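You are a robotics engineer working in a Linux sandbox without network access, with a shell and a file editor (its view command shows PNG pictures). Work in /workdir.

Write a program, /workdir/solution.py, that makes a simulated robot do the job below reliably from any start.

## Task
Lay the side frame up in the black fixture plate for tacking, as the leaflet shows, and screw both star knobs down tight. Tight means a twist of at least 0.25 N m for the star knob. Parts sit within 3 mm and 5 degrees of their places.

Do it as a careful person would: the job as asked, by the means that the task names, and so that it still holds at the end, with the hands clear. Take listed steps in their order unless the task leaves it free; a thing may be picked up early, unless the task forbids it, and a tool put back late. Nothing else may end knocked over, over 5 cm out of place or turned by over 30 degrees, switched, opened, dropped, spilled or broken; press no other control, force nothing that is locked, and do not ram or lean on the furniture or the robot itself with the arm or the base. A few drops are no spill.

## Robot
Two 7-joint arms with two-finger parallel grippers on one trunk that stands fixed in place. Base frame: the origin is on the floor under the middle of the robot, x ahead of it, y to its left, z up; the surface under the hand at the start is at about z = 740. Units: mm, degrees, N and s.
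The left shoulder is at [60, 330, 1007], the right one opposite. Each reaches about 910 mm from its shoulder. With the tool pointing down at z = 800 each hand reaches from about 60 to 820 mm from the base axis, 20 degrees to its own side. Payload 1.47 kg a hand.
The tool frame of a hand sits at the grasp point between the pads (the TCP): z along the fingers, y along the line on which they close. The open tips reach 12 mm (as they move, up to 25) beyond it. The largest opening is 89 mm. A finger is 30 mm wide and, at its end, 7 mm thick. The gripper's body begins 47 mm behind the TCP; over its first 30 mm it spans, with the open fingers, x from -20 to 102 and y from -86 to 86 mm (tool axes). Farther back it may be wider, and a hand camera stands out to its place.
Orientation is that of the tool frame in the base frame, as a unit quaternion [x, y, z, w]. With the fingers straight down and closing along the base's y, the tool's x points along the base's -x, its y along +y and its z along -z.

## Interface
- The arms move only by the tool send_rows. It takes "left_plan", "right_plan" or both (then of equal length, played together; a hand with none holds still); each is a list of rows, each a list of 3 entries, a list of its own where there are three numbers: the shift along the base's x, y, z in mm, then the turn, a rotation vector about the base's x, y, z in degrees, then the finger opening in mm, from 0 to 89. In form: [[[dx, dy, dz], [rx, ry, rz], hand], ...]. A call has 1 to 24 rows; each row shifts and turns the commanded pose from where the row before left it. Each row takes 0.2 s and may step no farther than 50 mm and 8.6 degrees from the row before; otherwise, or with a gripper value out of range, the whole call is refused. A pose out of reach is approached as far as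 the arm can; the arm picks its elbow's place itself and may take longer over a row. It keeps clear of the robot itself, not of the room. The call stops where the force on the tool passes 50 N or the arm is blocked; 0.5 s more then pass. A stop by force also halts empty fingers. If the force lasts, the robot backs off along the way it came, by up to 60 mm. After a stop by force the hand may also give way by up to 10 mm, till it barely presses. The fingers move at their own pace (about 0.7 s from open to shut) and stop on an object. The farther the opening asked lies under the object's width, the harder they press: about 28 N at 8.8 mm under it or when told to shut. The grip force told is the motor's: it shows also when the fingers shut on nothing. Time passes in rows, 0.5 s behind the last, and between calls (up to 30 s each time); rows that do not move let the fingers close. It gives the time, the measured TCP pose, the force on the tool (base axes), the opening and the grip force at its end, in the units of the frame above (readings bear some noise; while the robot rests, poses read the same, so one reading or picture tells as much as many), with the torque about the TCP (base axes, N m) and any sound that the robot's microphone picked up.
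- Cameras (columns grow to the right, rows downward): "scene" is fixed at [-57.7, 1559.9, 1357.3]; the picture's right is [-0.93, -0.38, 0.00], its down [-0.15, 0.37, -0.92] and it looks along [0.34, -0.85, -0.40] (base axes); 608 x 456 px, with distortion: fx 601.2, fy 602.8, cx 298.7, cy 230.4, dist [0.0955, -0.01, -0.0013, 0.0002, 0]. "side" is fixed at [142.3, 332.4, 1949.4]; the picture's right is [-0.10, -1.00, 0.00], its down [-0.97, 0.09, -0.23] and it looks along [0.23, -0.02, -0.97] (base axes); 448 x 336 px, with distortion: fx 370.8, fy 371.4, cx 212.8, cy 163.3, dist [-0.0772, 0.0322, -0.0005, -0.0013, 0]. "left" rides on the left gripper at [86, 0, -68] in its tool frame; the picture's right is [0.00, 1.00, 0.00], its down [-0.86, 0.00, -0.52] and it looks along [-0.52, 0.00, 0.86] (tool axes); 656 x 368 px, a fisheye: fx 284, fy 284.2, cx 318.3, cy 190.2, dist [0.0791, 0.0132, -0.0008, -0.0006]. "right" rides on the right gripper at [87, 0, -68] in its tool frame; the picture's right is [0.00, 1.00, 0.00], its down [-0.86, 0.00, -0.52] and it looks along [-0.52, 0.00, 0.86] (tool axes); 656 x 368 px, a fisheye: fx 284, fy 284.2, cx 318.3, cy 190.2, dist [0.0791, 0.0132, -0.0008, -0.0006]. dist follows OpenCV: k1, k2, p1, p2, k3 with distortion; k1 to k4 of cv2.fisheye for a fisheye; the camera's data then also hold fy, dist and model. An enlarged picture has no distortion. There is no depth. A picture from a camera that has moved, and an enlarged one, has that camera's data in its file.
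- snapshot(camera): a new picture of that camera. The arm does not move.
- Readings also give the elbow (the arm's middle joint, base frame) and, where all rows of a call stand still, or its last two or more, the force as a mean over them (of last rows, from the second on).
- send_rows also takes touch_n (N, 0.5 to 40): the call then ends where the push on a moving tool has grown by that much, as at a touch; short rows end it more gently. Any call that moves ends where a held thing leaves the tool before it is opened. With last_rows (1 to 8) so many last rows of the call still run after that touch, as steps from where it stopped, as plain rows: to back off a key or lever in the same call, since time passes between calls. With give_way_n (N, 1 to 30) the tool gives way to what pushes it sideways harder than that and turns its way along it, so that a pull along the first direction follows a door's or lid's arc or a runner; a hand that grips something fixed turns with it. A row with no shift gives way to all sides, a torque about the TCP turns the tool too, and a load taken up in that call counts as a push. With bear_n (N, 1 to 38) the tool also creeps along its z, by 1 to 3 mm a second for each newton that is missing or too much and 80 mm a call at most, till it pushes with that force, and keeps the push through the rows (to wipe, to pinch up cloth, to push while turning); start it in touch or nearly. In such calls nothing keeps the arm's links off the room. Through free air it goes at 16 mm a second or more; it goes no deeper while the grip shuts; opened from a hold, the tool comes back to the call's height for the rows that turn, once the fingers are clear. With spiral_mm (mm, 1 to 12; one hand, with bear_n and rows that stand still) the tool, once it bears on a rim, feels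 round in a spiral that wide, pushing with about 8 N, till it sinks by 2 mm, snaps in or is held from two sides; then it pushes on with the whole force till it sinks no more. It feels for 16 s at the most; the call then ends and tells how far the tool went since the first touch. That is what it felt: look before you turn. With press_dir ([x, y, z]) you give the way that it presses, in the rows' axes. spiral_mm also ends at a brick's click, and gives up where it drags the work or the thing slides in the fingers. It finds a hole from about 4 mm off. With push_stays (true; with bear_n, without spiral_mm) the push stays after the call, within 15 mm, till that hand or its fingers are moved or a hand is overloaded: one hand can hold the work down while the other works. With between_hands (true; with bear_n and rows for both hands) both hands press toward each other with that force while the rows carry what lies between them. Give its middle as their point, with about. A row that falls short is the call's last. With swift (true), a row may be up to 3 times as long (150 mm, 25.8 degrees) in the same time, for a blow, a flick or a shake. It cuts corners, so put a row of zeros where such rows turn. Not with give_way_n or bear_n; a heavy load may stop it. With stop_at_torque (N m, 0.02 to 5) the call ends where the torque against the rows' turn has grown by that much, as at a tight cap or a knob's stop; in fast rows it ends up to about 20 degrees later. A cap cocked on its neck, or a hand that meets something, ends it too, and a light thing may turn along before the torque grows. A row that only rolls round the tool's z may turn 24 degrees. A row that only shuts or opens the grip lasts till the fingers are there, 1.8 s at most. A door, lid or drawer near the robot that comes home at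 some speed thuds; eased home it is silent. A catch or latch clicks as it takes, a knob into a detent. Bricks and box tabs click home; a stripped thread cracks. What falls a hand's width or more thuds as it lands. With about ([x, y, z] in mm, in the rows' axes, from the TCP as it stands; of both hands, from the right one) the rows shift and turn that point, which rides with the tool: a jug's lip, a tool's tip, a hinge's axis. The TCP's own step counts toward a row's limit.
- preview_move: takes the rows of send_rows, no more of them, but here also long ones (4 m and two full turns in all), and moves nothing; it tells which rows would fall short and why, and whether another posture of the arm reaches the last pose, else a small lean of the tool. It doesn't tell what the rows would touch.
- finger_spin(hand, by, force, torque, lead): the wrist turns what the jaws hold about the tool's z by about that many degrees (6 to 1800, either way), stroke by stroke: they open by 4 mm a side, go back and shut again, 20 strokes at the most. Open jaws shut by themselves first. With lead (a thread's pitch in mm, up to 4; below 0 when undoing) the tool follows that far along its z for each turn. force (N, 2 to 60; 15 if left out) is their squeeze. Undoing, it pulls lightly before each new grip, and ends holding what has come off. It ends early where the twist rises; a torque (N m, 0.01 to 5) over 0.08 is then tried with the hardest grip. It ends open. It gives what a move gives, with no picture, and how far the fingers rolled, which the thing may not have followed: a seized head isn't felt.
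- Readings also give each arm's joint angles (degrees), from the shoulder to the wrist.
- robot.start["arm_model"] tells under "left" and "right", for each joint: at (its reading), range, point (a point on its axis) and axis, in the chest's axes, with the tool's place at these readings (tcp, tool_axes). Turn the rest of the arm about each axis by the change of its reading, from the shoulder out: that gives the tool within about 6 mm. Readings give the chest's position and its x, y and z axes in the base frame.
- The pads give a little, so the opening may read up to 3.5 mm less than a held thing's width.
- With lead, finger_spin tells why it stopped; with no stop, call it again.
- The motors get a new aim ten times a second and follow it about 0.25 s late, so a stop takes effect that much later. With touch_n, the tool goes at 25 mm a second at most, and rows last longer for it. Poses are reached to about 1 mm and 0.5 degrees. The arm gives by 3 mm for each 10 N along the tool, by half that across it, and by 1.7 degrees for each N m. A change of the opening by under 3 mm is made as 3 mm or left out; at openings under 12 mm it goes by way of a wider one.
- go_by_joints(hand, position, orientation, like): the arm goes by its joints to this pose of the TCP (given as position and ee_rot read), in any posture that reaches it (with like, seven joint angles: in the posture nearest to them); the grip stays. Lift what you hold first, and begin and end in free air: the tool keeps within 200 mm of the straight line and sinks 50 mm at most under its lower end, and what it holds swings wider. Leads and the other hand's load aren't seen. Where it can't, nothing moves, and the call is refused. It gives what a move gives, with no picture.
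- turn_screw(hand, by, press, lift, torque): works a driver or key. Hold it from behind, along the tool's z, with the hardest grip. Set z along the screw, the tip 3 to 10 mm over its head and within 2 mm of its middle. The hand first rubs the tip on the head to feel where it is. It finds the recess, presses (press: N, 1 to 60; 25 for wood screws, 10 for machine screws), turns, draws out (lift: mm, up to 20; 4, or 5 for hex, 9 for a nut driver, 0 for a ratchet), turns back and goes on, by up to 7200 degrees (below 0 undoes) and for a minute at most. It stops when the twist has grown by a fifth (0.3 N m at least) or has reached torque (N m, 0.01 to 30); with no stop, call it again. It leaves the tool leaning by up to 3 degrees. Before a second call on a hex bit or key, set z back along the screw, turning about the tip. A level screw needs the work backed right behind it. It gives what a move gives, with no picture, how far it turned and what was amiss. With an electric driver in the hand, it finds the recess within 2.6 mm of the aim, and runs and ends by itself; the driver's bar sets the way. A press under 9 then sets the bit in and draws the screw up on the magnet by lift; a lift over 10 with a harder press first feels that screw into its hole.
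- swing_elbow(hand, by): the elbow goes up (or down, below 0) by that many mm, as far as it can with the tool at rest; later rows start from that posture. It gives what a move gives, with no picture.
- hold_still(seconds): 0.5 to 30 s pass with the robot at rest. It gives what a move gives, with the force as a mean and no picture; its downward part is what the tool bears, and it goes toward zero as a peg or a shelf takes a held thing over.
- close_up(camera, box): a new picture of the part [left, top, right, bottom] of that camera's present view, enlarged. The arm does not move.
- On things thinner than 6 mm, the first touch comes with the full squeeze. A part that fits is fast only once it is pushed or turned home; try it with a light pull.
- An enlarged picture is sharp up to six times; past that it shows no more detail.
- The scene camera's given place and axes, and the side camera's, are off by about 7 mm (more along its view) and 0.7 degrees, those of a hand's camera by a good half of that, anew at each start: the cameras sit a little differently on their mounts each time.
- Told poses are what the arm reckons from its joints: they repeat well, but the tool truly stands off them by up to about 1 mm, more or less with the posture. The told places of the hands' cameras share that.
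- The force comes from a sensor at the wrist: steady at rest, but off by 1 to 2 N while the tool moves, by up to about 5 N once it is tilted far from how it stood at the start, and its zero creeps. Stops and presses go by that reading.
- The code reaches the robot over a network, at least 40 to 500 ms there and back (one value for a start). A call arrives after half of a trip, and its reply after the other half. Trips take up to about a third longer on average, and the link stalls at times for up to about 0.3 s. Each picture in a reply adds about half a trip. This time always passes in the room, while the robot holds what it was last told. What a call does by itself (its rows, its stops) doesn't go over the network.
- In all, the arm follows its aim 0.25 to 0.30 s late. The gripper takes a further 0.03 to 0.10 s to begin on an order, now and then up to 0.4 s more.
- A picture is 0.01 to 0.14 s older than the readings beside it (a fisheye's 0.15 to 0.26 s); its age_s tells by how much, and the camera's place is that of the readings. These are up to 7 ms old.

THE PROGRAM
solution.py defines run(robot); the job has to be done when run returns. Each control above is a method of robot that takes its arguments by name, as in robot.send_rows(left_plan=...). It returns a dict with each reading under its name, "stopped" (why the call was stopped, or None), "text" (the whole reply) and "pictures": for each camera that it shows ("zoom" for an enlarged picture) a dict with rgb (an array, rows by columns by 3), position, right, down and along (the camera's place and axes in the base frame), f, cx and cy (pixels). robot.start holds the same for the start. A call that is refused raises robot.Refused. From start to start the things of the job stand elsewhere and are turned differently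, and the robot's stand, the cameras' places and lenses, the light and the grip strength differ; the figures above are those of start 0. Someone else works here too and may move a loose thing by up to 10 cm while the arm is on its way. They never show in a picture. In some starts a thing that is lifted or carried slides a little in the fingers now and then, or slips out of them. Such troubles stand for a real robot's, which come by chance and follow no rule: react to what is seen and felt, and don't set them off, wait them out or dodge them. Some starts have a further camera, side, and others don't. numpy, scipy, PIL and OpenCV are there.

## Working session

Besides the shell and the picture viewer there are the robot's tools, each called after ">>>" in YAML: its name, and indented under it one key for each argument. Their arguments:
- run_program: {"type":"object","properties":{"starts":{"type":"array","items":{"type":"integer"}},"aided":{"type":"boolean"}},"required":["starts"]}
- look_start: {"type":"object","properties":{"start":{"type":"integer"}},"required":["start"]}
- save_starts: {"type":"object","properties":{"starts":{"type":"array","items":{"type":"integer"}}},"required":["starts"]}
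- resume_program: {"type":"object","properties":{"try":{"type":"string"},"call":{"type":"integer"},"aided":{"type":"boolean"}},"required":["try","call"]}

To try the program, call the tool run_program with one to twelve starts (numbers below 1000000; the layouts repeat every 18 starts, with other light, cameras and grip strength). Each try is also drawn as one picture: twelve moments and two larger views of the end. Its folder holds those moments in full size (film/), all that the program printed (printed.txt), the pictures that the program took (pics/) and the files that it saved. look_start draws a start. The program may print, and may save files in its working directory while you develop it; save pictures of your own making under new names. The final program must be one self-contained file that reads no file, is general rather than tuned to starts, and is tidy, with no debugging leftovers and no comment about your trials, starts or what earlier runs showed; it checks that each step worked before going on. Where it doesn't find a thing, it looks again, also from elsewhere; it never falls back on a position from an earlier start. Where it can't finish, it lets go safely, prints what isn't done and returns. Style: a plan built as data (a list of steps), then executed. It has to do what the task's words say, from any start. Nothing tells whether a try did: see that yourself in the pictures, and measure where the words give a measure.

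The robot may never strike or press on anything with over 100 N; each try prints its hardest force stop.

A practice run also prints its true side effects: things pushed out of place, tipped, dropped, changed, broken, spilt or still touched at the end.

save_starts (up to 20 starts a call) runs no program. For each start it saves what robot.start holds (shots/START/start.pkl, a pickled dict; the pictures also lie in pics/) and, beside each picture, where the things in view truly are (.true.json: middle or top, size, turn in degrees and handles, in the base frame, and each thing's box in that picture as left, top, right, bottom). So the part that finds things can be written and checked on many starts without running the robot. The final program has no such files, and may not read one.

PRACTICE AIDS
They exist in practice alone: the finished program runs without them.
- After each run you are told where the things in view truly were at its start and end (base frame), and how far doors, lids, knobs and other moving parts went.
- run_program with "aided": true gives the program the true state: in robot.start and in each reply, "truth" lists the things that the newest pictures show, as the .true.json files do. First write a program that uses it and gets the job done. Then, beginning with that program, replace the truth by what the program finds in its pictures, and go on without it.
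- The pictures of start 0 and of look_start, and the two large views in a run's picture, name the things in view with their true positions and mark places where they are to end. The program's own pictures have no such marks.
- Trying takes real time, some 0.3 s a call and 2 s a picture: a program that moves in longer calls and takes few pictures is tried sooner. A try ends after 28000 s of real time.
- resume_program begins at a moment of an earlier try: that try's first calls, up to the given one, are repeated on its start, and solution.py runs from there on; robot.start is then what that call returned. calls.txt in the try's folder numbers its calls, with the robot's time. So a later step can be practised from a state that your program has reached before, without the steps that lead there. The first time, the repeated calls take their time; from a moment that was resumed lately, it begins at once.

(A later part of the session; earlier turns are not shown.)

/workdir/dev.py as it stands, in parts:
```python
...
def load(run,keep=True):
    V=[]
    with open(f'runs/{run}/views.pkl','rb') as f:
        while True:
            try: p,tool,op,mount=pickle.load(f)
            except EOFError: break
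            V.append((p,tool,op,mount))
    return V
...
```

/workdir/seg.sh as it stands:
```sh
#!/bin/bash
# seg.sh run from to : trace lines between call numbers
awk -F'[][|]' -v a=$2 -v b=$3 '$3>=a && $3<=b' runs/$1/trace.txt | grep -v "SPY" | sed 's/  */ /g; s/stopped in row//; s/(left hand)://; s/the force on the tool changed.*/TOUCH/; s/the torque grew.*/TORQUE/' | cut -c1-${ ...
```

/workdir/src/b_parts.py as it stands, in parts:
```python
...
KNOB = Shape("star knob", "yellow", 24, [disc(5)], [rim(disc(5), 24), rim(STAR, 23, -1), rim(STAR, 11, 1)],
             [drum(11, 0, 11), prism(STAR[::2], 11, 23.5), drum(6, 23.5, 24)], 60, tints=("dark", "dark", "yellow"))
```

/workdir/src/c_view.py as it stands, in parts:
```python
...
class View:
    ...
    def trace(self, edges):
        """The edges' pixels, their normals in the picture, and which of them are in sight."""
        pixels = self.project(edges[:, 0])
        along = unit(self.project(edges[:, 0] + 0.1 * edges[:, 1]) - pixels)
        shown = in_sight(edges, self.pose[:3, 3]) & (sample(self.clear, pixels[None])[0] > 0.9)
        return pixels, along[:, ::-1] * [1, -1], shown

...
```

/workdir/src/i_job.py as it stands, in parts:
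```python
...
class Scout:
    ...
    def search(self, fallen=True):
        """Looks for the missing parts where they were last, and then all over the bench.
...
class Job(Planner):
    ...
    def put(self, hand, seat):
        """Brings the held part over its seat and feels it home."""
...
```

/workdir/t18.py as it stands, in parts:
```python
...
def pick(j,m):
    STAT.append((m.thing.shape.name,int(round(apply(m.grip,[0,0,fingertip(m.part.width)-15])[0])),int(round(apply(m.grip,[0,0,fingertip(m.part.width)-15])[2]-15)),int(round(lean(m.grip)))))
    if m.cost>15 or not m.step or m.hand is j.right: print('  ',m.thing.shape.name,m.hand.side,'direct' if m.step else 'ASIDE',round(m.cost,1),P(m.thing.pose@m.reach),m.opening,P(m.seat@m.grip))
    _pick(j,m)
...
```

```bash
cd /workdir; ./seg.sh 029_start116 464 565 175 | grep -v "^.*VIEW"
```

```text
[963|464] FIT sight COLLAR view 76 d [0.3 0.01 0. 0. 0. 0. ] sup [0.67 1. ]
[963|464] STEP star knob (0, 62)
[966|465] . l [339.4 73.9 872.7 107.9 31.1] J [ 24 -20 18 161 64 23 -87] F [0.2, -0.8, 0.7] M [0.15, 0.0, -0.03] gap 89.0 
[967|466] . l [338.8 74.1 872.4 107.9 31. ] J [ 42 -20 0 162 56 18 -81] F [0.1, -0.8, 0.7] M [0.15, 0.0, -0.03] gap 89.0 
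[968|467] . l [339.1 74.1 872.9 107.9 31.1] J [ 42 -20 0 162 56 18 -81] F [0.1, -0.9, 0.5] M [0.15, 0.0, -0.03] gap 89.0 
[968|468] FIT refit KNOB view 77 d [-2.25 -0.37 0. 0. 0. 0.3 ] sup [0.75 0.6 ]
[968|468] MOVE star knob left direct 0.3 pick [349.6 36.3 768.1 128.2 0. ] 49.3 put [554.9 262.4 877.1 -60.1 0. ] 49.3
[971|469] . l [349.8 35.9 822.8 128. 0.2] J [ 23 4 22 140 -2 37 -4] F [0.1, 0.0, 0.4] M [0.02, 0.01, 0.0] gap 89.0 
[971|470] FIT refit KNOB view 78 d [-0.97 0.23 0. 0. 0. 5.54] sup [0.46 0.6 ]
[972|471] . l [348.3 36.7 822.9 133.9 0. ] J [ 24 3 22 140 -2 37 1] F [-0.1, 0.2, 0.5] M [-0.02, -0.01, 0.0] gap 89.0 
[973|472] . l [348.1 36.3 823. 133.9 0. ] J [ 24 3 22 140 -2 37 1] F [0.0, 0.1, 0.4] M [0.0, 0.01, 0.0] gap 48.6 
[977|473] . l [349.2 36.3 768.3 133.9 0. ] J [ 25 12 20 141 -9 28 6] F [0.0, 0.2, 0.5] M [-0.01, 0.01, 0.0] gap 48.6 
[978|474] . l [349.4 36.2 768.6 133.3 0.1] J [ 25 12 20 141 -9 28 5] F [0.1, 0.1, 0.4] M [0.0, 0.01, -0.01] gap 48.6 
[979|475] . l [348.9 37.4 768.2 133.8 0. ] J [ 25 12 20 141 -9 28 6] F [0.0, 0.1, 0.5] M [-0.01, 0.0, 0.0] gap 48.6 
[980|476] . l [348.4 36.2 768.4 133.8 0.1] J [ 25 12 20 141 -9 28 6] F [0.1, 0.1, 0.5] M [0.0, 0.01, 0.0] gap 48.6 
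[981|477] . l [348.3 36.2 768.4 133.8 0. ] J [ 25 12 20 141 -9 28 6] F [-0.1, 0.0, 0.7] M [0.0, 0.01, 0.0] gap 38.7 
[982|478] . l [348.4 36. 783.9 133.8 0.1] J [ 24 10 21 141 -7 30 4] F [0.2, 0.2, -0.1] M [-0.03, 0.02, 0.0] gap 38.7 
[988|479] . l [ 451.7 184.9 870. -115.6 0.1] J [ 13 -2 7 136 0 46 84] F [-0.1, 0.2, -0.1] M [-0.02, 0.0, 0.01] gap 38.7 
[991|480] . l [555.2 262.5 899.2 -60.5 0. ] J [ 8 10 -1 116 0 54 127] F [-0.1, 0.0, 0.1] M [0.01, -0.02, 0.0] gap 38.7 
[992|481] . l [554.4 262.2 887.2 -60. 0. ] J [ 8 11 -1 118 0 52 128] F [0.0, 0.2, 0.3] M [-0.02, 0.0, 0.01] gap 38.7 
[993|482] . l [555.5 262.6 887.3 -60. 0. ] J [ 8 11 -1 117 0 52 128] F [0.1, 0.2, 0.2] M [-0.02, 0.02, 0.01] gap 38.7 
[994|483] . l [555.4 262.6 887.4 -60. 0. ] J [ 8 11 -1 117 0 52 128] F [0.1, 0.1, 0.1] M [-0.01, 0.02, 0.01] gap 38.7 
[995|484] . l [554.3 262.2 887.3 -60. 0. ] J [ 8 11 -1 118 0 52 128] F [0.1, 0.3, 0.2] M [-0.03, 0.02, 0.01] gap 38.7 
[997|485] . l [555. 262. 877.9 -60. 0.1] J [ 8 12 -1 118 0 50 128] F [0.0, 0.3, 0.5] M [-0.02, 0.01, 0.01] gap 38.7  8  TOUCH
[997|485] LOWER star knob False off [ 0.3 -0.16 0.5 -0.06 0.1 0.07]
[1000|486] . l [555. 261.3 877.7 60.2 0.2] J [ -12 12 21 118 -6 51 -108] F [-0.3, -0.3, 3.1] M [-0.02, 0.03, 0.0] gap 38.7 
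[1002|487] . l [554.2 262. 886.7 60.4 0.1] J [ -12 12 21 117 -5 52 -108] F [-0.1, 0.0, -0.1] M [0.01, -0.02, 0.0] gap 38.7 
[1002|487] FAST False 9.0
[1002|487] TROUBLE the star knob has not caught its thread
[1004|488] . l [554.6 261.9 906. 60.4 0.1] J [ -13 10 22 116 -4 55 -108] F [0.0, 0.1, 0.0] M [-0.02, -0.01, 0.0] gap 38.7 
[1009|489] . l [374.8 250. 804.1 29.9 0.5] J [ -6 -9 21 158 7 32 -141] F [0.0, 0.1, 0.0] M [-0.01, 0.0, 0.01] gap 38.7 
[1012|490] . l [375.2 249.8 769.4 29.9 0.2] J [ -7 -2 21 159 2 23 -137] F [0.0, 0.3, 0.9] M [-0.03, -0.03, 0.0] gap 38.4  14  TOUCH
[1013|491] . l [375.2 249.8 769.4 29.9 0.2] J [ -7 -2 22 159 2 23 -137] F [-0.1, 0.2, 0.6] M [-0.01, -0.01, 0.0] gap 49.3 
[1015|492] . l [374.9 249.4 801.9 29.9 0.2] J [ -5 -9 21 158 7 31 -141] F [0.0, 0.1, 0.0] M [0.0, -0.01, 0.01] gap 49.3 
[1018|493] . l [572. 272.5 967.6 29.8 19.8] J [ -9 24 13 85 5 88 -147] F [0.0, 0.1, 0.4] M [0.01, -0.03, 0.01] gap 49.3 
[1020|494] . l [571.9 272.4 967.5 29.8 19.8] J [ -9 24 13 85 6 88 -147] F [0.0, 0.1, 0.4] M [0.01, -0.03, 0.02] gap 89.0 
[1020|495] FIT sight KNOB view 79 d [ -3.27 -1.64 -0. 0. 0. -17.77] sup [0.15 0.6 ]
[1023|496] . l [558.8 255.2 968.3 119.7 5.1] J [ 0 4 7 113 4 60 -55] F [0.0, -0.1, 0.5] M [0.03, 0.0, 0.0] gap 89.0 
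[1023|497] FIT sight KNOB view 80 d [ 3.23 -3.19 0. 0. 0. -0.39] sup [0.35 0.6 ]
[1027|498] . l [547.4 258.1 969.8 29.9 5. ] J [ -3 8 11 107 2 70 -143] F [0.0, 0.1, 0.3] M [0.0, -0.01, 0.01] gap 89.0 
[1027|499] FIT sight KNOB view 81 d [ -4.96 -12.71 0. 0. 0. -16.19] sup [0.17 0.6 ]
[1027|499] TROUBLE the star knob is not in its place
[1032|500] . l [362.1 286.8 873.7 110. 30.8] J [ -12 -28 3 164 45 48 -111] F [0.0, -1.0, 0.6] M [0.16, -0.02, -0.03] gap 89.0 
[1032|501] FIT refit KNOB view 82 d [6.74 1.63 0. 0. 0. 5.43] sup [0.35 0.6 ]
[1032|501] TROUBLE the star knob is no longer where it was
[1038|502] . l [ 374.1 262.4 1009.4 -84.3 20.1] J [-58 -61 58 131 28 87 77] F [-0.1, 1.0, 0.3] M [-0.13, -0.02, 0.01] gap 89.0 
[1040|503] . l [ 373.8 262.6 1008.7 -84.5 20.1] J [ 23 -23 2 133 -17 81 124] F [-0.1, 1.0, 0.4] M [-0.16, -0.01, 0.02] gap 89.0 
[1041|504] . l [ 373.5 262.6 1009.2 -84.5 20. ] J [ 23 -23 2 133 -17 81 124] F [-0.3, 0.9, 0.4] M [-0.14, -0.05, 0.01] gap 89.0 
[1046|506] . l [ 352.2 281.1 1007.4 126. 31.2] J [ 48 -75 -44 158 -30 62 -24] F [-0.1, -0.9, 0.5] M [0.14, 0.01, 0.0] gap 89.0 
[1048|507] . l [ 352.3 281.5 1007.4 126.1 31. ] J [ -8 -53 -1 158 30 62 -74] F [-0.4, -0.9, 0.8] M [0.14, -0.04, 0.02] gap 89.0 
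[1049|508] . l [ 352.1 281.5 1007.5 126.1 31. ] J [ -8 -53 -1 158 30 62 -74] F [-0.3, -0.8, 0.7] M [0.12, -0.03, 0.0] gap 89.0 
[1053|510] . l [ 368. 238.7 1009.5 55.7 20.5] J [ 13 -23 -8 133 15 81 -122] F [0.0, 0.0, 0.5] M [0.03, -0.04, 0.0] gap 89.0 
[1053|511] FIND star knob [(382.0, 255.0, -26.0)] [0.81]
[1057|512] . l [365.8 290.7 872.8 114.3 30.6] J [ 2 -30 -11 166 38 41 -102] F [-0.2, -0.8, 0.6] M [0.13, -0.03, 0.0] gap 89.0 
[1057|513] FIT refit KNOB view 86 d [-0.3 -0.05 0. 0. 0. 0.02] sup [0.71 0.6 ]
[1057|513] MOVE star knob left direct 0.4 pick [382. 255.4 768.1 154.5 0. ] 49.3 put [554.9 262.4 877.1 -60.1 0. ] 49.3
[1060|514] . l [381.5 255.3 822.9 154.5 0.1] J [-12 -13 26 156 10 36 -20] F [0.0, 0.1, 0.4] M [0.0, -0.01, 0.0] gap 89.0 
[1060|515] FIT refit KNOB view 87 d [-1.14 -0.49 0. 0. 0. 3.78] sup [0.5 0.6]
[1062|516] . l [381.6 255.4 823.1 158.3 0.2] J [-12 -13 27 156 10 36 -16] F [-0.3, 0.2, 0.3] M [-0.02, -0.04, 0.01] gap 89.0 
[1063|517] . l [381.6 255.3 823.1 158.2 0.2] J [-12 -13 27 156 10 36 -16] F [-0.1, 0.1, 0.4] M [0.0, -0.02, 0.01] gap 48.6 
[1067|518] . l [380.4 255.3 768.1 158.3 0.1] J [-15 -1 28 158 1 23 -9] F [0.0, 0.0, 0.5] M [0.0, 0.01, 0.0] gap 48.6 
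[1068|519] . l [380.4 255.3 768.3 158.3 0.2] J [-15 -1 28 158 1 23 -9] F [0.1, 0.2, 0.8] M [-0.01, 0.0, 0.01] gap 38.4 
[1069|520] . l [381.1 255.4 783.8 158.3 0.2] J [-14 -5 28 158 5 26 -12] F [-0.3, 0.0, -0.1] M [0.0, -0.04, -0.01] gap 38.4 
[1075|521] . l [476.5 264.2 877.4 -92.1 0.3] J [-29 -3 38 135 2 47 95] F [-0.2, 0.1, 0.0] M [0.0, -0.03, 0.0] gap 38.4 
[1077|522] . l [554.7 262.1 899.7 -60.1 0.4] J [-25 12 35 116 -9 54 134] F [-0.2, 0.1, 0.1] M [-0.02, -0.03, 0.0] gap 38.4 
[1078|523] . l [555.5 262. 887.1 -60.1 0.3] J [-25 13 35 117 -9 52 134] F [-0.2, 0.0, 0.2] M [0.02, -0.03, 0.01] gap 38.4 
[1079|524] . l [555.5 262.1 887.3 -60.1 0.3] J [-25 13 35 117 -9 52 134] F [-0.1, 0.1, 0.2] M [0.01, -0.01, 0.01] gap 38.4 
[1080|525] . l [555.5 262.1 887.3 -60.1 0.3] J [-25 13 35 117 -9 52 134] F [-0.2, 0.2, 0.2] M [-0.01, -0.02, 0.01] gap 38.4 
[1081|526] . l [554.7 262.4 887.2 -60.1 0.3] J [-25 13 34 117 -10 53 135] F [0.4, 0.0, 0.3] M [0.01, 0.04, 0.01] gap 38.4 
[1083|527] . l [555.8 260.2 877.9 -60.4 0.3] J [-24 14 34 118 -10 51 135] F [0.8, -2.1, 0.2] M [-0.07, -0.06, 0.0] gap 37.8  8  TOUCH
[1083|527] LOWER star knob False off [ 2.17 -0.23 0.6 0.21 -0.14 -0.35]
[1086|528] . l [556. 264.2 877.7 60.3 0.3] J [-57 32 72 116 -36 59 -87] F [3.3, 1.5, 1.8] M [0.08, -0.09, 0.01] gap 37.8 
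[1088|529] . l [555.3 262.3 885.9 60.2 0.3] J [-57 31 73 115 -35 60 -88] F [-0.1, 0.1, 0.0] M [-0.02, -0.02, 0.0] gap 37.8 
[1088|529] FAST False 8.2
[1088|529] TROUBLE the star knob has not caught its thread
[1090|530] . l [554.9 262.2 907. 60.2 0.3] J [-59 29 76 114 -32 62 -89] F [0.0, 0.2, -0.1] M [-0.02, 0.0, 0.0] gap 37.8 
[1095|531] . l [374.8 250.1 803.1 30. 0.3] J [ -94 32 102 155 -48 43 -101] F [-0.1, 0.3, -0.1] M [-0.04, -0.01, 0.0] gap 37.8 
[1098|532] . l [375.1 250.2 769.9 30. 0.3] J [ -82 25 88 155 -50 34 -100] F [-0.1, 0.3, 1.2] M [0.0, -0.01, 0.0] gap 37.8  13  TOUCH
[1100|533] . l [375.1 250.2 769.9 30. 0.3] J [ -82 25 88 155 -50 34 -100] F [-0.1, 0.2, 0.4] M [0.0, -0.01, 0.0] gap 49.3 
[1101|534] . l [374.7 250.5 801.4 30. 0.3] J [ -94 30 102 155 -48 43 -101] F [-0.1, 0.1, 0.3] M [0.0, -0.01, 0.0] gap 49.3 
[1102|535] . l [374.8 250.3 801.5 30. 0.3] J [ -94 30 102 155 -48 43 -101] F [0.0, 0.0, 0.3] M [0.01, 0.01, 0.0] gap 49.3 
[1106|536] . l [571.5 272. 968.2 30. 20.1] J [ -47 44 72 84 -25 93 -125] F [0.2, 0.2, 0.3] M [0.0, -0.01, 0.01] gap 49.3 
[1108|537] . l [571. 271.6 968.7 30. 20.3] J [ 0 23 2 85 10 89 -150] F [-0.1, 0.1, 0.3] M [0.01, -0.04, 0.03] gap 49.3 
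[1109|538] . l [571. 271.8 967.9 30.1 20.2] J [ 0 23 2 85 10 89 -150] F [0.1, 0.0, 0.4] M [0.04, -0.02, 0.02] gap 49.3 
[1110|539] . l [571. 271.8 967.9 30.1 20.2] J [ 0 23 2 85 10 89 -150] F [0.2, 0.1, 0.5] M [0.02, -0.01, 0.02] gap 89.0 
[1110|540] FIT sight KNOB view 88 d [-3.16 -1.22 0. 0. 0. 6.64] sup [0.18 0.6 ]
[1114|541] . l [559.2 255.1 969.4 120.1 5. ] J [ 11 4 -4 112 5 60 -55] F [0.1, -0.2, 0.3] M [0.05, 0.01, 0.0] gap 89.0 
[1114|542] FIT sight KNOB view 89 d [ 1.39 -3.75 -0. 0. 0. 8.8 ] sup [0.24 0.6 ]
[1117|543] . l [548.4 258.8 969.4 30. 4.9] J [ 7 8 0 107 3 70 -144] F [-0.1, 0.0, 0.4] M [0.02, -0.03, 0.01] gap 89.0 
[1117|544] FIT sight KNOB view 90 d [-9.41 3.5 -0. 0. 0. 9.85] sup [0.14 0.6 ]
[1117|544] TROUBLE the star knob is not in its place
[1122|545] . l [361.1 285.6 872.8 109.8 30.8] J [ -1 -29 -7 165 40 44 -107] F [0.0, -0.8, 0.5] M [0.13, -0.02, -0.02] gap 89.0 
[1122|546] FIT refit KNOB view 91 d [-2.19 0.85 0. 0. 0. 0.28] sup [0.72 0.6 ]
[1122|546] MOVE star knob left direct 0.4 pick [372.7 249.6 768.1 150.3 0. ] 49.3 put [554.9 262.4 877.1 -60.1 0. ] 49.3
[1126|547] . l [372.5 249.2 823.7 150.2 0.3] J [-14 -15 30 158 13 36 -25] F [0.0, 0.0, 0.5] M [0.01, 0.0, 0.0] gap 89.0 
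[1126|548] FIT refit KNOB view 92 d [-0.83 1.15 0. 0. 0. -4.72] sup [0.5 0.6]
[1127|549] . l [371.5 251.3 822.5 145.4 0.2] J [-13 -15 30 158 12 36 -29] F [0.1, 0.0, 0.3] M [0.01, 0.01, 0.0] gap 89.0 
[1128|550] . l [371.4 251.2 822.4 145.4 0.2] J [-13 -15 30 158 12 36 -29] F [0.1, 0.0, 0.4] M [0.01, 0.01, 0.0] gap 48.6 
[1132|551] . l [371.1 250.2 767.9 145.4 0.2] J [-17 -2 32 160 3 22 -22] F [0.1, 0.3, 0.5] M [-0.04, 0.01, 0.0] gap 48.6 
[1133|552] . l [371.1 250.2 768.1 145.4 0.2] J [-16 -2 32 160 3 22 -22] F [0.2, 0.2, 0.8] M [-0.02, 0.01, 0.0] gap 38.7 
[1134|553] . l [371.5 249.8 783.8 145.6 0.2] J [-15 -6 31 159 7 27 -25] F [-0.1, -0.1, -0.2] M [0.03, 0.01, 0.01] gap 38.7 
[1140|554] . l [ 461. 263. 877.8 -102. 0.3] J [-29 -6 38 138 5 47 83] F [0.0, 0.1, -0.1] M [-0.02, 0.0, -0.01] gap 38.4 
[1143|555] . l [555. 261.8 898.9 -60.2 0.3] J [-30 13 40 116 -10 54 135] F [0.1, 0.1, -0.1] M [-0.01, 0.03, 0.0] gap 38.4 
[1144|556] . l [554.3 262.4 887. -60.3 0.2] J [-30 14 39 118 -11 52 135] F [0.0, 0.0, 0.3] M [0.0, 0.0, 0.01] gap 38.4 
[1145|557] . l [555. 262.1 887.1 -59.7 0.3] J [-29 14 39 117 -11 52 136] F [-0.2, 0.2, 0.1] M [-0.03, -0.01, 0.0] gap 38.4 
[1147|558] . l [555.4 261.7 877.4 -59.7 0.3] J [-29 15 39 118 -11 51 136] F [0.5, 0.0, 1.0] M [-0.02, 0.01, 0.0] gap 38.4  8  TOUCH
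[1147|558] LOWER star knob False off [ 0.76 -0. 0.3 -0.14 -0.21 0.32]
[1150|559] . l [555.2 262.7 876.3 59.9 0.2] J [-60 38 77 116 -43 62 -83] F [-1.9, 1.9, -0.2] M [-0.08, 0.0, 0.04] gap 38.4 
[1152|560] . l [555.2 262.7 876.3 60. 0.4] J [-60 38 77 116 -43 62 -83] F [-0.8, 0.4, -0.4] M [-0.03, 0.01, -0.04] gap 38.4  3  TOUCH
[1152|560] FAST True 0.0
[1153|561] . l [555.3 262.7 876.4 60. 0.4] J [-60 38 77 116 -43 62 -83] F [-0.1, 0.0, 0.5] M [0.02, -0.02, 0.0] gap 51.8 
[1156|562] . l [554.9 263.1 875.9 -59.5 0.3] J [-28 14 37 118 -11 51 136] F [0.0, -0.2, 0.1] M [0.05, 0.02, 0.0] gap 51.8 
[1156|563] . l [555. 261.3 876.4 -59.8 0.2] J [-28 15 37 118 -11 51 136] F [0.0, 0.0, 0.3] M [0.0, 0.0, 0.0] gap 51.8 
[1157|564] . l [555. 261.4 876.3 -59.8 0.2] J [-28 15 37 118 -11 51 136] F [0.0, 0.0, 0.3] M [0.0, 0.01, 0.0] gap 51.8 
[1158|565] . l [556.3 261.7 876.5 -59.3 0.3] J [-27 15 37 118 -12 51 137] F [0.0, 0.0, 0.3] M [0.02, 0.0, 0.01] gap 51.8 
```

```bash
cd /workdir; ./seg.sh 029_start112 608 680 175 | grep -v "^.*VIEW"
```

```text
[1340|608] . l [ 604.7 312.7 900.6 -148.2 0.2] J [ 22 19 -22 105 8 57 28] F [-1.2, -0.3, -0.3] M [0.04, -0.2, -0.03] gap 49.1 
[1340|608] STEP star knob (0, -62)
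[1342|609] . l [ 604.6 312.7 900.3 -148.2 0.2] J [ 22 19 -22 105 8 57 28] F [-1.4, -0.3, -0.5] M [0.06, -0.23, -0.03] gap 49.1 
[1346|610] . l [427.1 428.4 873.5 157.9 31. ] J [ 22 -27 -47 163 13 14 -59] F [-1.6, 0.9, 0.3] M [-0.09, -0.18, -0.05] gap 49.1 
[1348|611] . l [426.6 428.4 873.7 157.8 31.3] J [-17 -19 -2 160 54 24 -89] F [-1.9, 0.9, 0.0] M [-0.12, -0.25, -0.04] gap 49.1 
[1349|612] . l [426.6 428.4 873.6 157.9 31.3] J [-17 -19 -2 160 54 24 -89] F [-2.0, 0.9, 0.1] M [-0.1, -0.24, -0.03] gap 49.1 
[1350|613] . l [426.6 428.4 873.7 157.9 31.3] J [-17 -19 -2 160 54 24 -89] F [-1.9, 0.9, -0.2] M [-0.11, -0.26, -0.04] gap 88.9 
[1350|614] FIT refit KNOB view 86 d [-1.08 0.57 0. 0. 0. 0.45] sup [0.89 0.6 ]
[1350|614] MOVE star knob left direct 14.0 pick [462.5 414.2 768.1 -17.7 0. ] 49.3 put [605.4 188.5 877.1 -60. 0. ] 49.3
[1357|615] . l [452.4 420.4 825.5 -25.1 1. ] J [-83 4 70 141 -8 38 148] F [-0.7, -0.2, -0.4] M [0.03, -0.12, -0.03] gap 88.9 
[1358|616] . l [462.5 414.4 822.7 -17.8 0.2] J [-79 8 67 140 -12 38 159] F [-1.0, -0.4, -0.3] M [0.05, -0.16, -0.02] gap 88.9 
[1358|617] FIT refit KNOB view 87 d [ 1.77 -0.68 0. 0. 0. -1.73] sup [0.68 0.6 ]
[1360|618] . l [464.7 414.4 823.7 -19.1 0.3] J [-79 8 67 139 -12 38 158] F [-0.8, -0.4, -0.5] M [0.06, -0.12, -0.03] gap 88.9 
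[1361|619] . l [464.6 414.4 823.6 -19.6 0.3] J [-79 8 67 139 -12 38 157] F [-0.9, -0.4, -0.5] M [0.05, -0.14, -0.02] gap 48.8 
[1365|620] . l [463.9 413.8 768.2 -19.5 0.3] J [-62 18 47 140 -26 30 168] F [-1.3, -0.8, -0.3] M [0.11, -0.22, -0.02] gap 48.8 
[1366|621] . l [464.2 413.9 768.2 -19.5 0.5] J [-61 18 47 140 -27 30 169] F [-0.9, -0.8, -0.3] M [0.12, -0.15, -0.03] gap 48.8 
[1367|622] . l [464.4 414.8 768.1 -19.5 0.5] J [-61 18 47 140 -27 30 168] F [-1.2, -0.7, -0.1] M [0.11, -0.19, -0.02] gap 41.3 
[1370|623] . l [464.5 413.9 848.3 -19.5 0.5] J [-69 0 57 139 0 41 149] F [-1.4, -0.5, -1.1] M [0.08, -0.22, -0.03] gap 41.3 
[1376|624] . l [605.2 189.4 898. -59.6 0.3] J [-32 34 57 100 -31 64 155] F [-1.0, -0.6, -0.7] M [0.08, -0.17, -0.01] gap 41.3 
[1377|625] . l [605.2 188.9 888. -60.1 0.1] J [-31 34 56 100 -32 63 155] F [-0.9, -0.5, -1.0] M [0.07, -0.14, -0.02] gap 41.3 
[1379|626] . l [605.3 188.2 876.8 -60.1 0.3] J [-30 35 55 100 -32 62 156] F [-1.1, -0.5, -0.3] M [0.08, -0.15, -0.02] gap 41.0  8  TOUCH
[1379|626] LOWER star knob True off [ 0.31 -0.14 -0.3 0.14 0.21 -0.08]
[1383|627] . l [605.3 188.4 877.2 -0.3 0.5] J [ -43 69 90 96 -69 88 -128] F [-1.5, -0.5, 3.0] M [0.13, -0.06, -0.02] gap 41.0 
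[1385|628] . l [605.4 189.2 885.3 -0.1 0.6] J [ -44 68 90 96 -68 88 -128] F [-1.4, -0.4, -1.0] M [0.06, -0.23, -0.03] gap 41.0 
[1385|628] FAST False 8.1
[1385|628] TROUBLE the star knob has not caught its thread
[1387|629] . l [605.4 188.6 905.8 -0.1 0.6] J [ -43 67 92 95 -66 90 -128] F [-1.2, -0.8, -1.0] M [0.12, -0.2, -0.02] gap 41.0 
[1392|630] . l [424.7 199.4 803.6 29.9 0.3] J [-67 67 92 139 -73 74 -80] F [-1.0, -0.8, -1.0] M [0.12, -0.18, -0.02] gap 41.0 
[1396|631] . l [425.3 199.5 769.4 30.1 0.2] J [-66 68 86 139 -78 72 -79] F [-1.0, -0.8, -0.1] M [0.15, -0.14, -0.02] gap 41.0  15  TOUCH
[1397|632] . l [425.4 199.5 769.4 30.1 0.2] J [-66 68 86 139 -78 72 -79] F [-1.2, -0.9, -0.3] M [0.13, -0.19, -0.02] gap 49.5 
[1399|633] . l [424.3 200. 801.7 30.1 0.2] J [-68 67 92 139 -74 74 -80] F [-0.9, -0.5, -0.9] M [0.08, -0.15, -0.02] gap 49.5 
[1402|634] . l [622.5 198.4 967.6 30. 20. ] J [ -29 66 88 62 -49 107 -112] F [-0.4, -1.5, -1.0] M [0.18, -0.05, -0.06] gap 49.5 
[1405|635] . l [622.4 198.3 967.6 30.1 20.2] J [ 8 37 -1 64 13 95 -143] F [-0.2, -1.3, -1.1] M [0.15, 0.01, -0.06] gap 49.5 
[1406|636] . l [622.5 198.1 967.6 30.1 20.1] J [ 8 37 -1 64 13 95 -143] F [-0.3, -1.4, -1.0] M [0.16, -0.02, -0.06] gap 49.5 
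[1407|637] . l [622.5 198.2 967.5 30.1 20.1] J [ 8 37 -1 64 13 95 -143] F [-0.2, -1.2, -0.9] M [0.12, -0.01, -0.05] gap 88.5 
[1407|638] FIT sight KNOB view 88 d [-2.2 -2.38 0. 0. 0. 5.97] sup [0.25 0.6 ]
[1412|639] . l [609.8 181.9 968.9 119.9 4.9] J [ 26 17 -14 97 8 64 -51] F [-0.5, -0.4, -0.1] M [0.06, -0.1, -0.02] gap 88.5 
[1412|640] FIT sight KNOB view 89 d [-6.82 -0.18 0. 0. 0. -0.5 ] sup [0.33 0.6 ]
[1416|641] . l [597.7 183.5 969.2 30.1 5. ] J [ 18 20 -4 90 5 73 -138] F [-0.6, -1.0, -0.6] M [0.14, -0.11, -0.03] gap 88.5 
[1416|642] FIT sight KNOB view 90 d [-7.71 -5.18 0. 0. 0. 22.67] sup [0.26 0.6 ]
[1416|642] TROUBLE the star knob is not in its place
[1422|643] . l [ 407.5 162.6 877.7 -157.1 29.8] J [ 18 -16 15 155 -43 30 93] F [-1.3, -0.3, -0.6] M [0.07, -0.19, -0.06] gap 88.5 
[1424|644] . l [ 391.2 180.7 872.9 -150.3 31.2] J [ 18 -19 18 158 -43 34 100] F [-1.1, -0.5, 0.0] M [0.07, -0.13, -0.06] gap 88.5 
[1425|645] . l [ 391.5 180.5 873.4 -150.2 31.3] J [ 32 -18 4 157 -49 37 104] F [-1.6, -0.3, -0.1] M [0.05, -0.21, -0.1] gap 88.5 
[1426|646] . l [ 391.4 180.3 873.5 -150.2 31.3] J [ 32 -18 4 157 -49 37 104] F [-1.5, -0.2, -0.2] M [0.04, -0.19, -0.1] gap 88.5 
[1426|647] FIT refit KNOB view 91 d [ 0.06 -0.49 0. 0. 0. -17.08] sup [0.9 0.6]
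[1426|647] MOVE star knob left direct 0.7 pick [425.3 199.6 768.1 132.9 0. ] 49.3 put [605.4 188.5 877.1 -60. 0. ] 49.3
[1430|648] . l [425.3 200.1 823. 133. 0.3] J [ 44 -1 -24 145 0 36 -27] F [-1.0, -0.8, -0.7] M [0.12, -0.16, -0.02] gap 88.5 
[1430|649] FIT refit KNOB view 92 d [-0.43 0.96 0. 0. 0. -4.24] sup [0.65 0.6 ]
[1432|650] . l [424.1 200.3 823. 128.9 0.3] J [ 44 -1 -24 145 -1 36 -30] F [-1.1, -1.0, -0.4] M [0.13, -0.17, -0.02] gap 88.5 
[1434|651] . l [424.1 200.4 823. 128.4 0.2] J [ 44 -1 -24 145 -1 36 -31] F [-1.0, -1.3, -0.5] M [0.18, -0.16, -0.03] gap 49.5 
[1437|652] . l [425.1 200.5 767.9 129. 0.4] J [ 47 9 -26 146 8 26 -38] F [-0.9, -0.6, -0.6] M [0.09, -0.14, -0.03] gap 49.5 
[1439|653] . l [425.2 200.3 768.2 128.9 0.1] J [ 47 9 -26 146 9 26 -38] F [-1.0, -0.8, -0.4] M [0.11, -0.15, -0.03] gap 38.2 
[1440|654] . l [424.9 200.5 783. 128.9 0.1] J [ 47 6 -27 146 6 29 -36] F [-0.8, -1.0, -0.8] M [0.15, -0.13, -0.03] gap 38.2 
[1446|655] . l [ 476.7 206.3 870.1 -129.3 0.3] J [ 48 1 -32 133 2 46 66] F [-1.1, -1.2, -0.8] M [0.16, -0.17, -0.02] gap 38.2 
[1450|656] . l [605.8 189.3 899.3 -60. 0.3] J [ 48 27 -40 100 19 61 122] F [-0.9, -1.0, -0.8] M [0.14, -0.14, -0.03] gap 38.2 
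[1452|657] . l [604.5 188.9 887.5 -60.1 0.2] J [ 48 27 -39 101 20 59 121] F [-1.0, -1.0, -1.2] M [0.15, -0.16, -0.02] gap 38.2 
[1453|658] . l [604.6 188.9 887.6 -60.1 0.1] J [ 48 27 -39 101 20 59 121] F [-0.9, -1.1, -1.2] M [0.17, -0.14, -0.03] gap 38.2 
[1454|659] . l [604.6 188.9 887.6 -60.1 0.1] J [ 48 27 -39 101 20 59 121] F [-0.9, -1.2, -1.0] M [0.18, -0.14, -0.03] gap 38.2 
[1455|660] . l [605.7 189. 887.4 -60.1 0.2] J [ 48 28 -39 101 20 59 121] F [-0.9, -0.9, -0.7] M [0.12, -0.14, -0.03] gap 38.2 
[1457|661] . l [605.1 188.5 875.8 -60.1 0.2] J [ 48 28 -39 101 21 58 121] F [-1.0, -0.8, -0.1] M [0.11, -0.08, -0.05] gap 37.8  8  TOUCH
[1457|661] LOWER star knob True off [ 0.37 -0.33 -1.4 -0.2 -0.11 -0.08]
[1461|662] . l [605.1 189.1 875. 59.9 0.2] J [ 13 23 1 103 -1 54 -105] F [-2.1, 0.5, -0.5] M [0.19, -0.11, 0.0] gap 37.4 
[1462|663] . l [605.1 189.1 875. 59.9 0.2] J [ 13 23 1 103 -1 54 -105] F [-1.2, -0.3, -1.7] M [0.16, -0.08, -0.03] gap 37.4  4  TOUCH
[1462|663] FAST True 0.0
[1463|664] . l [605.4 188.6 875.5 59.9 0.3] J [ 13 23 1 102 0 54 -105] F [-0.7, -1.1, -0.7] M [0.16, -0.1, -0.02] gap 52.3 
[1466|665] . l [606. 188.4 875.5 -60. 0.2] J [ 45 27 -36 102 19 57 122] F [-0.4, -1.3, -0.4] M [0.19, -0.07, -0.01] gap 52.3 
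[1467|666] . l [605.7 188.3 875.3 -60.2 0.2] J [ 45 27 -36 102 19 57 122] F [-0.8, -0.8, 0.0] M [0.12, -0.13, -0.03] gap 52.3 
[1468|667] . l [604.8 188.9 875.5 -60.1 0.5] J [ 45 28 -36 101 18 58 122] F [-0.5, -0.7, -0.4] M [0.11, -0.08, -0.03] gap 52.3 
[1469|668] . l [604.4 188.1 874.8 -60.2 0.2] J [ 45 27 -36 102 19 56 122] F [-1.1, -0.4, -0.3] M [0.06, -0.17, -0.03] gap 52.3 
[1471|669] . l [605. 188.9 875.1 -60.2 0.2] J [ 45 27 -36 102 19 56 122] F [0.0, -0.3, -0.1] M [0.04, -0.11, -0.04] gap 37.4 
[1474|670] . l [605. 188.5 874.2 60.1 0.1] J [ 11 23 4 102 -2 55 -104] F [-0.6, -0.4, -0.5] M [0.11, -0.15, 0.02] gap 37.4 
[1475|671] . l [605. 188.5 874.2 60.1 0.1] J [ 11 23 4 102 -2 55 -104] F [-0.9, -0.7, -0.4] M [0.11, -0.15, -0.03] gap 52.3 
[1478|672] . l [605.5 188.3 873.3 -59.7 0.2] J [ 45 28 -36 102 19 57 122] F [-0.7, -0.9, -0.7] M [0.13, -0.12, -0.03] gap 52.3 
[1479|673] . l [605.4 188.2 873.7 -59.9 0.2] J [ 45 28 -36 102 19 57 122] F [-2.0, -1.0, -0.2] M [0.12, -0.12, -0.04] gap 37.4 
[1482|674] . l [605.4 189.2 872.9 59.7 0.3] J [ 11 23 4 103 -2 54 -104] F [-1.9, 2.0, -0.2] M [0.07, -0.02, 0.01] gap 37.4 
[1484|675] . l [605.4 189. 873. 60.2 0.3] J [ 11 23 4 103 -2 54 -104] F [-1.1, -0.9, -0.2] M [0.13, -0.16, -0.03] gap 52.3 
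[1487|676] . l [604.5 188.3 872.7 -59.5 0.3] J [ 46 28 -36 102 19 56 122] F [-1.3, -0.4, -0.1] M [0.04, -0.18, -0.03] gap 52.3 
[1488|677] . l [605.9 188.6 873.2 -59.7 0.4] J [ 46 28 -36 102 19 57 122] F [-0.8, -0.6, -0.6] M [0.09, -0.12, -0.03] gap 52.3 
[1489|678] . l [604.5 187.9 872.6 -59.8 0.2] J [ 46 28 -36 102 19 57 122] F [-0.7, -1.3, -0.1] M [0.14, -0.11, -0.04] gap 52.3 
[1490|679] . l [605.4 188.8 872.4 -59.7 0.3] J [ 45 28 -36 102 19 56 122] F [-0.9, -0.6, -0.5] M [0.08, -0.13, -0.03] gap 52.3 
[1491|680] . l [605.2 188.7 872.4 -59.7 0.1] J [ 45 28 -36 102 19 57 122] F [-1.9, -0.6, -0.2] M [0.07, -0.13, -0.04] gap 37.4 
```

```bash
cd /workdir; grep -h "OFFSET knob" -A12 runs/*/trace.txt | grep "OFFSET\|FAST\|LOWER" | cut -c1-120 | head -30; cat > t41.py <<'E'
import re,glob
for r in sorted(glob.glob('runs/0[12]*')):
    try: L=open(r+'/trace.txt').read().splitlines()
    except: continue
    for i,l in enumerate(L):
        if 'LOWER star knob' in l:
            fits=[x for x in L[max(0,i-30):i] if 'FIT refit KNOB' in x][-1:]
            d=re.search(r'd \[(.*?)\] sup \[(\S+)',fits[0]) if fits else None
            off=re.search(r'off \[(.*?)\]',l).group(1).split()
            nxt=[x for x in L[i+1:i+8] if '    . ' in x][:1]
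            fast=[x for x in L[i+1:i+10] if 'FAST' in x][:1]
            if not nxt or not fast: continue
            f=re.search(r'F (\[.*?\])',nxt[0]).group(1); gap=re.search(r'gap (\S+)',nxt[0]).group(1)
            pre=re.search(r'F (\[.*?\])',L[i-1]).group(1) if '    . ' in L[i-1] else ''
            dd=d.group(1).split() if d else ['?']*6
            print(r[5:],'OK ' if 'True' in fast[0] else 'NO ','refit',dd[0],dd[1],dd[5],d and d.group(2),'off',*off[:3],'gap',gap,pre,f)
E
python3 t41.py | cut -c1-150 | tail -48
```

```text
[1095|542] OFFSET knob [-1.83  4.05 28.5 ]
[1110|546] LOWER star knob True off [ 0.11  0.69 -0.61 -0.1  -0.06 -0.08]
[1115|548] FAST False 8.7
[1328|649] OFFSET knob [-1.28 -4.41 28.8 ]
[1309|607] OFFSET knob [ 1.58 -4.37 28.4 ]
[1323|611] LOWER star knob True off [-0.08  0.19 -0.6  -0.   -0.   -0.13]
[1329|613] FAST False 8.3
[1522|701] OFFSET knob [-4.45 -1.07 28.3 ]
025_start45 NO  refit 0.01 -0.35 0.03 0.49 off 0.11 0.69 -0.61 gap 37.6 [-0.2, -0.2, 1.2] [0.8, -1.2, 3.6]
025_start45 OK  refit 0.14 0.19 -0.72 0.51 off 0.93 0.27 -1.1 gap 37.6 [-0.1, -0.9, 1.4] [2.2, 0.1, 0.2]
025_start45 OK  refit -0.66 -0.07 2.34 0.49 off 1.43 0.13 -1.2 gap 37.6 [1.0, -2.3, 1.4] [4.9, -1.9, -2.3]
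025_start48 NO  refit -0.93 0.2 -5.21 0.6 off -0.08 0.19 -0.6 gap 38.4 [0.4, 0.4, 0.2] [-0.4, 0.0, 2.8]
025_start48 OK  refit -0.15 0.35 -4.21 0.51 off 0.46 0.29 -0.6 gap 37.6 [2.0, -2.2, -1.7] [-0.1, -0.9, -0.7]
025_start48 OK  refit -0.36 0.2 4.01 0.54 off 0.56 0.49 -0.9 gap 37.6 [1.0, 0.7, 0.6] [2.6, -1.3, -1.1]
028_start101 OK  refit -0.85 0.29 2.26 0.67 off 0.09 -0.02 -1.1 gap 38.0 [-0.9, -1.0, 0.4] [-1.0, 3.4, 0.8]
028_start101 OK  refit -0.65 -0.17 4.05 0.58 off -0.35 -0.23 -1. gap 38.0 [-1.0, -2.1, 0.9] [-1.7, -4.5, 0.2]
028_start102 OK  refit -0.34 0.91 3.43 0.58 off -0.19 -0.47 3.14 gap 37.6  [-4.3, 1.6, 1.6]
028_start102 OK  refit -1.14 0.69 -4.35 0.6 off 0.96 -0.73 -0.2 gap 37.6 [0.3, -1.8, 1.4] [-1.8, 2.1, 1.2]
028_start103 NO  refit -1.36 -1.12 -4.21 0.57 off -0.04 0.08 0. gap 37.6 [0.1, -0.1, -0.3] [-0.4, 1.6, 2.0]
028_start103 OK  refit -0.98 0.7 -3.32 0.47 off 0.48 0.39 -1.1 gap 38.0 [-0.4, -0.1, 0.0] [0.7, 3.2, -1.9]
028_start103 OK  refit -0.93 0.93 -5.21 0.58 off 0.7 0.37 -0.7 gap 37.6 [0.2, 0.0, -0.1] [0.9, 2.2, -2.4]
028_start105 OK  refit -0.61 0.63 -4.99 0.6 off 0.22 0.27 0.1 gap 37.6 [-0.2, 0.1, -0.2] [-2.2, -1.5, -0.4]
028_start105 OK  refit -0.51 -0.24 2.13 0.58 off 0.6 0.33 0.9 gap 37.6 [-0.2, 0.3, -0.4] [-0.7, 2.3, -1.3]
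028_start108 OK  refit 0.88 -0.43 -3.92 0.61 off 1.23 -0.26 -1.4 gap 39.2 [2.0, -0.8, 0.3] [1.4, 2.4, -0.1]
028_start108 OK  refit -0.84 0.69 5.09 0.61 off 0.29 -0.12 -1.3 gap 38.1 [1.7, -0.5, 0.8] [0.6, 3.0, 0.5]
028_start109 OK  refit -0.07 0.12 3.46 0.53 off 0.56 0.99 -1.91 gap 38.1 [1.5, 0.2, -2.1] [4.4, -0.6, -4.0]
028_start109 OK  refit -1.04 0.27 5.69 0.56 off 1.42 0.77 -1. gap 37.5 [3.5, -0.9, -1.1] [5.3, 0.7, -1.2]
028_start111 OK  refit -0.9 -0.13 3.7 0.67 off 1.97 0.21 -1.5 gap 37.6 [1.3, -1.8, 0.1] [1.5, 0.5, 0.3]
028_start111 OK  refit -0.33 0.37 -5.96 0.57 off 0.35 0.15 -2.5 gap 37.6 [1.4, -1.1, -2.7] [0.6, -0.8, -2.5]
029_start111 OK  refit -0.79 -0.32 -2. 0.64 off 1.81 0.17 -1.7 gap 37.6 [1.6, -1.7, 0.9] [1.7, 0.4, 0.2]
029_start111 OK  refit -0.53 0.78 3.03 0.61 off 0.55 0.15 1.3 gap 37.6 [-0.6, -0.2, 1.7] [3.3, 0.8, 2.0]
029_start112 OK  refit -0.72 0.2 -3.74 0.68 off 0.22 -0.33 -1.2 gap 37.4 [-0.5, -0.2, -3.5] [-1.1, -0.1, -0.9]
029_start112 NO  refit 1.77 -0.68 -1.73 0.68 off 0.31 -0.14 -0.3 gap 41.0 [-1.1, -0.5, -0.3] [-1.5, -0.5, 3.0]
029_start112 OK  refit -0.43 0.96 -4.24 0.65 off 0.37 -0.33 -1.4 gap 37.4 [-1.0, -0.8, -0.1] [-2.1, 0.5, -0.5]
029_start113 OK  refit -0.55 -0.05 -3.15 0.56 off -0.46 0.55 -0.4 gap 37.5 [-0.9, 0.6, 0.2] [0.1, 4.0, -2.1]
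029_start113 OK  refit 0.07 0.03 3.73 0.57 off -0.46 0.8 -1.1 gap 37.5 [-0.3, 1.2, 1.0] [-1.4, 3.8, 0.7]
029_start114 OK  refit -1.05 -0.6 -2.77 0.6 off 0.48 0.01 -0.2 gap 37.4 [-0.4, -1.2, 0.1] [2.0, -4.6, -0.9]
029_start114 OK  refit 1.69 0.31 -3.44 0.64 off 0.73 0. -1. gap 37.4 [-0.2, -1.4, -0.5] [1.3, -4.3, -1.7]
029_start115 OK  refit -0.86 0.08 -4.88 0.47 off -0.24 0.65 13.7 gap 37.6 [1.8, 2.4, 0.0] [1.6, 0.8, 2.2]
029_start115 OK  refit -1.03 -0.06 -0.57 0.51 off 1.19 0.71 -1.3 gap 37.6 [0.7, -1.0, 0.4] [4.1, 0.8, -1.5]
029_start116 NO  refit -0.97 0.23 5.54 0.46 off 0.3 -0.16 0.5 gap 38.7 [0.0, 0.3, 0.5] [-0.3, -0.3, 3.1]
029_start116 NO  refit -1.14 -0.49 3.78 0.5 off 2.17 -0.23 0.6 gap 37.8 [0.8, -2.1, 0.2] [3.3, 1.5, 1.8]
029_start116 OK  refit -0.83 1.15 -4.72 0.5 off 0.76 -0. 0.3 gap 38.4 [0.5, 0.0, 1.0] [-1.9, 1.9, -0.2]
029_start116 OK  refit 0.09 0.64 4.87 0.49 off 0.06 0.84 0.1 gap 38.1 [-0.1, 0.1, 0.9] [-1.7, -1.9, 3.3]
```

```bash
cd /workdir; cat > t42.py <<'E'
import re,glob,collections,numpy as np
D=collections.defaultdict(list)
def nums(s): return np.array([float(x) for x in s.split()])
for r in sorted(glob.glob('runs/02*')+glob.glob('runs/01[789]*')):
    try: L=open(r+'/trace.txt').read().splitlines()
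    except: continue
    for i,l in enumerate(L):
        m=re.search(r'MOVE (.*?) (left|right) direct \S+ pick \[(.*?)\] \S+ put \[(.*?)\]',l)
        if not m: continue
        name=m.group(1); pick=nums(m.group(3)); put=nums(m.group(4))
        if pick[4]>1: continue
        grasp=None; low=None; fit=None; prev=None
        for x in L[i+1:i+40]:
            if 'TROUBLE' in x or 'MOVE' in x or 'OFFSET' in x or 'INJECT' in x: break
            if 'FIT refit' in x and fit is None: fit=x
            if '    . ' in x:
                p=nums(re.search(r'\. . \[(.*?)\]',x).group(1)); gap=float(re.search(r'gap (\S+)',x).group(1))
                if prev is not None and grasp is None and fit and abs(p[2]-pick[2])<2.5 and gap<prev[1]-5: grasp=p
                prev=(p,gap)
            if 'LOWER' in x: low=(prev[0],'True' in x or 'knob' in x); break
        if grasp is None or low is None: continue
        def loc(d,yaw): c,s=np.cos(np.radians(yaw)),np.sin(np.radians(yaw)); return np.array([c*d[0]+s*d[1],-s*d[0]+c*d[1]])
        D[name].append(np.r_[loc(grasp[:2]-pick[:2],pick[3]),loc(low[0][:2]-put[:2],put[3]),low[1]])
for n,v in D.items():
    v=np.array(v); ok=v[v[:,4]>0]
    print(n,len(v),'grasp-top',ok[:,:2].mean(0).round(2),ok[:,:2].std(0).round(2),'end-put',ok[:,2:4].mean(0).round(2),ok[:,2:4].std(0).round(2),'slope',np.polyfit(ok[:,0],ok[:,2],1).round(2), 'fails',v[v[:,4]==0][:,0].round(1))
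E
python3 t42.py
```

```text
pin 127 grasp-top [-0.6  0.3] [0.53 0.53] end-put [-0.46 -0.01] [0.52 0.39] slope [ 0.47 -0.19] fails [-1.5 -0.5 -0.4  0.3]
rail 90 grasp-top [-0.22  0.03] [0.69 0.48] end-put [-0.12 -0.14] [0.57 0.44] slope [ 0.38 -0.03] fails [1.5 1.9 0.1 1.3]
cross tube 93 grasp-top [-0.17  0.12] [0.68 0.49] end-put [-0.39  0.1 ] [0.61 0.42] slope [ 0.25 -0.35] fails [-3.2 -0.2  1.2 -2.1 -1.  -0.2  0.6  0.3 -0.9  0.9]
gusset 151 grasp-top [0.11 0.09] [0.56 0.55] end-put [-0.02  0.04] [0.51 0.47] slope [ 0.39 -0.06] fails [0.8]
clamp bar 73 grasp-top [-0.34  0.06] [0.54 0.58] end-put [-0.3  -0.01] [0.52 0.26] slope [ 0.51 -0.13] fails [ 0.1  0.2 -0.7]
collar 64 grasp-top [-0.24  0.18] [0.49 0.67] end-put [-0.17 -0.06] [0.56 0.35] slope [0.72 0.01] fails [-0.1  0.2 -0.2 -0.1 -0.6 -1.  -0.3  0.8]
star knob 81 grasp-top [0.65 0.2 ] [0.5  0.59] end-put [0.56 0.09] [0.72 0.43] slope [0.58 0.19] fails []
```

```bash
cd /workdir; cat > t43.py <<'E'
import re,glob,collections,pickle,numpy as np
D=collections.defaultdict(list)
def nums(s): return np.array([float(x) for x in s.split()])
def loc(d,yaw): c,s=np.cos(np.radians(yaw)),np.sin(np.radians(yaw)); return np.array([c*d[0]+s*d[1],-s*d[0]+c*d[1]])
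for r in sorted(glob.glob('runs/02*')+glob.glob('runs/01[789]*')):
    try: L=open(r+'/trace.txt').read().splitlines(); f=open(r+'/fits.pkl','rb')
    except: continue
    F={}
    for i,l in enumerate(L):
        if '] FIT ' in l:
            try: F[i]=pickle.load(f)
            except Exception: break
    for i,l in enumerate(L):
        m=re.search(r'MOVE (.*?) (left|right) direct \S+ pick \[(.*?)\] \S+ put \[(.*?)\]',l)
        if not m: continue
        name=m.group(1); pick=nums(m.group(3))
        fit=None; low=[]
        for k in range(i+1,min(len(L),i+60)):
            x=L[k]
            if 'TROUBLE' in x or 'MOVE' in x or 'OFFSET' in x or 'INJECT' in x or 'STEP' in x: break
            if 'FIT refit' in x and fit is None and k in F: fit=F[k]
            if 'LOWER' in x:
                low.append((nums(re.search(r'off \[(.*?)\]',x).group(1)),'True' in x or 'knob' in x))
                if low[-1][1]: break
        if fit is None or not low or not low[-1][1]: continue
        d=loc((fit[4]-fit[3])[:2,3],pick[3]); off=low[-1][0][:2]
        if name=='gusset': continue
        if abs(d).max()<4 and abs(off).max()<4: D[name].append(np.r_[d,off,len(low)>1,pick[4]])
for n,v in D.items():
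    v=np.array(v)
    print(n,len(v),'delta',v[:,:2].mean(0).round(2),v[:,:2].std(0).round(2),'off',v[:,2:4].mean(0).round(2),v[:,2:4].std(0).round(2),'slope',np.polyfit(v[:,0],v[:,2],1).round(2),'corr',np.corrcoef(v[:,0],v[:,2])[0,1].round(2),'retry deltas',v[v[:,4]>0][:,[0,2]].round(1).tolist())
E
python3 t43.py
```

```text
pin 190 delta [-0.48  0.18] [0.42 0.52] off [-0.45 -0.01] [0.57 0.47] slope [ 0.23 -0.34] corr 0.17 retry deltas [[-1.1, 0.2], [-0.6, 0.7], [-0.1, -0.9], [0.2, -0.1], [-0.2, -0.7], [-0.4, -3.2], [0.2, 1.7], [-0.8, -2.6]]
rail 91 delta [-0.15  0.05] [0.72 0.4 ] off [-0.02 -0.15] [0.66 0.43] slope [0.46 0.05] corr 0.5 retry deltas [[1.7, 2.5], [1.8, 3.5], [0.9, -0.3]]
cross tube 116 delta [-0.18  0.12] [0.65 0.36] off [-0.43  0.12] [0.71 0.42] slope [ 0.31 -0.37] corr 0.28 retry deltas [[-2.9, -3.6], [0.2, 1.6], [0.1, -0.3], [-1.8, -1.1], [-1.4, 0.6], [0.1, -1.0], [0.3, -1.0], [0.6, -0.2], [-0.1, -0.4], [0.4, 1.5]]
clamp bar 85 delta [-0.3   0.04] [0.43 0.42] off [-0.34  0.08] [0.58 0.38] slope [ 0.03 -0.33] corr 0.02 retry deltas [[-0.0, -0.0], [-0.6, 1.5], [0.6, 1.1], [-0.1, 0.7], [-0.4, 1.4], [1.0, -1.7], [-0.2, -1.4], [-0.3, -0.3], [-0.2, -2.2]]
collar 79 delta [-0.18  0.19] [0.43 0.52] off [-0.12 -0.01] [0.58 0.43] slope [ 0.46 -0.04] corr 0.35 retry deltas [[-0.5, -0.0], [0.2, 0.1], [-0.5, 0.2], [0.3, 1.0], [-0.5, -0.7], [-0.4, -3.0], [0.3, 0.3], [-0.6, -1.2], [-0.5, -0.2], [0.8, 0.0]]
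star knob 81 delta [0.67 0.13] [0.41 0.46] off [0.57 0.12] [0.66 0.45] slope [0.38 0.32] corr 0.23 retry deltas []
```

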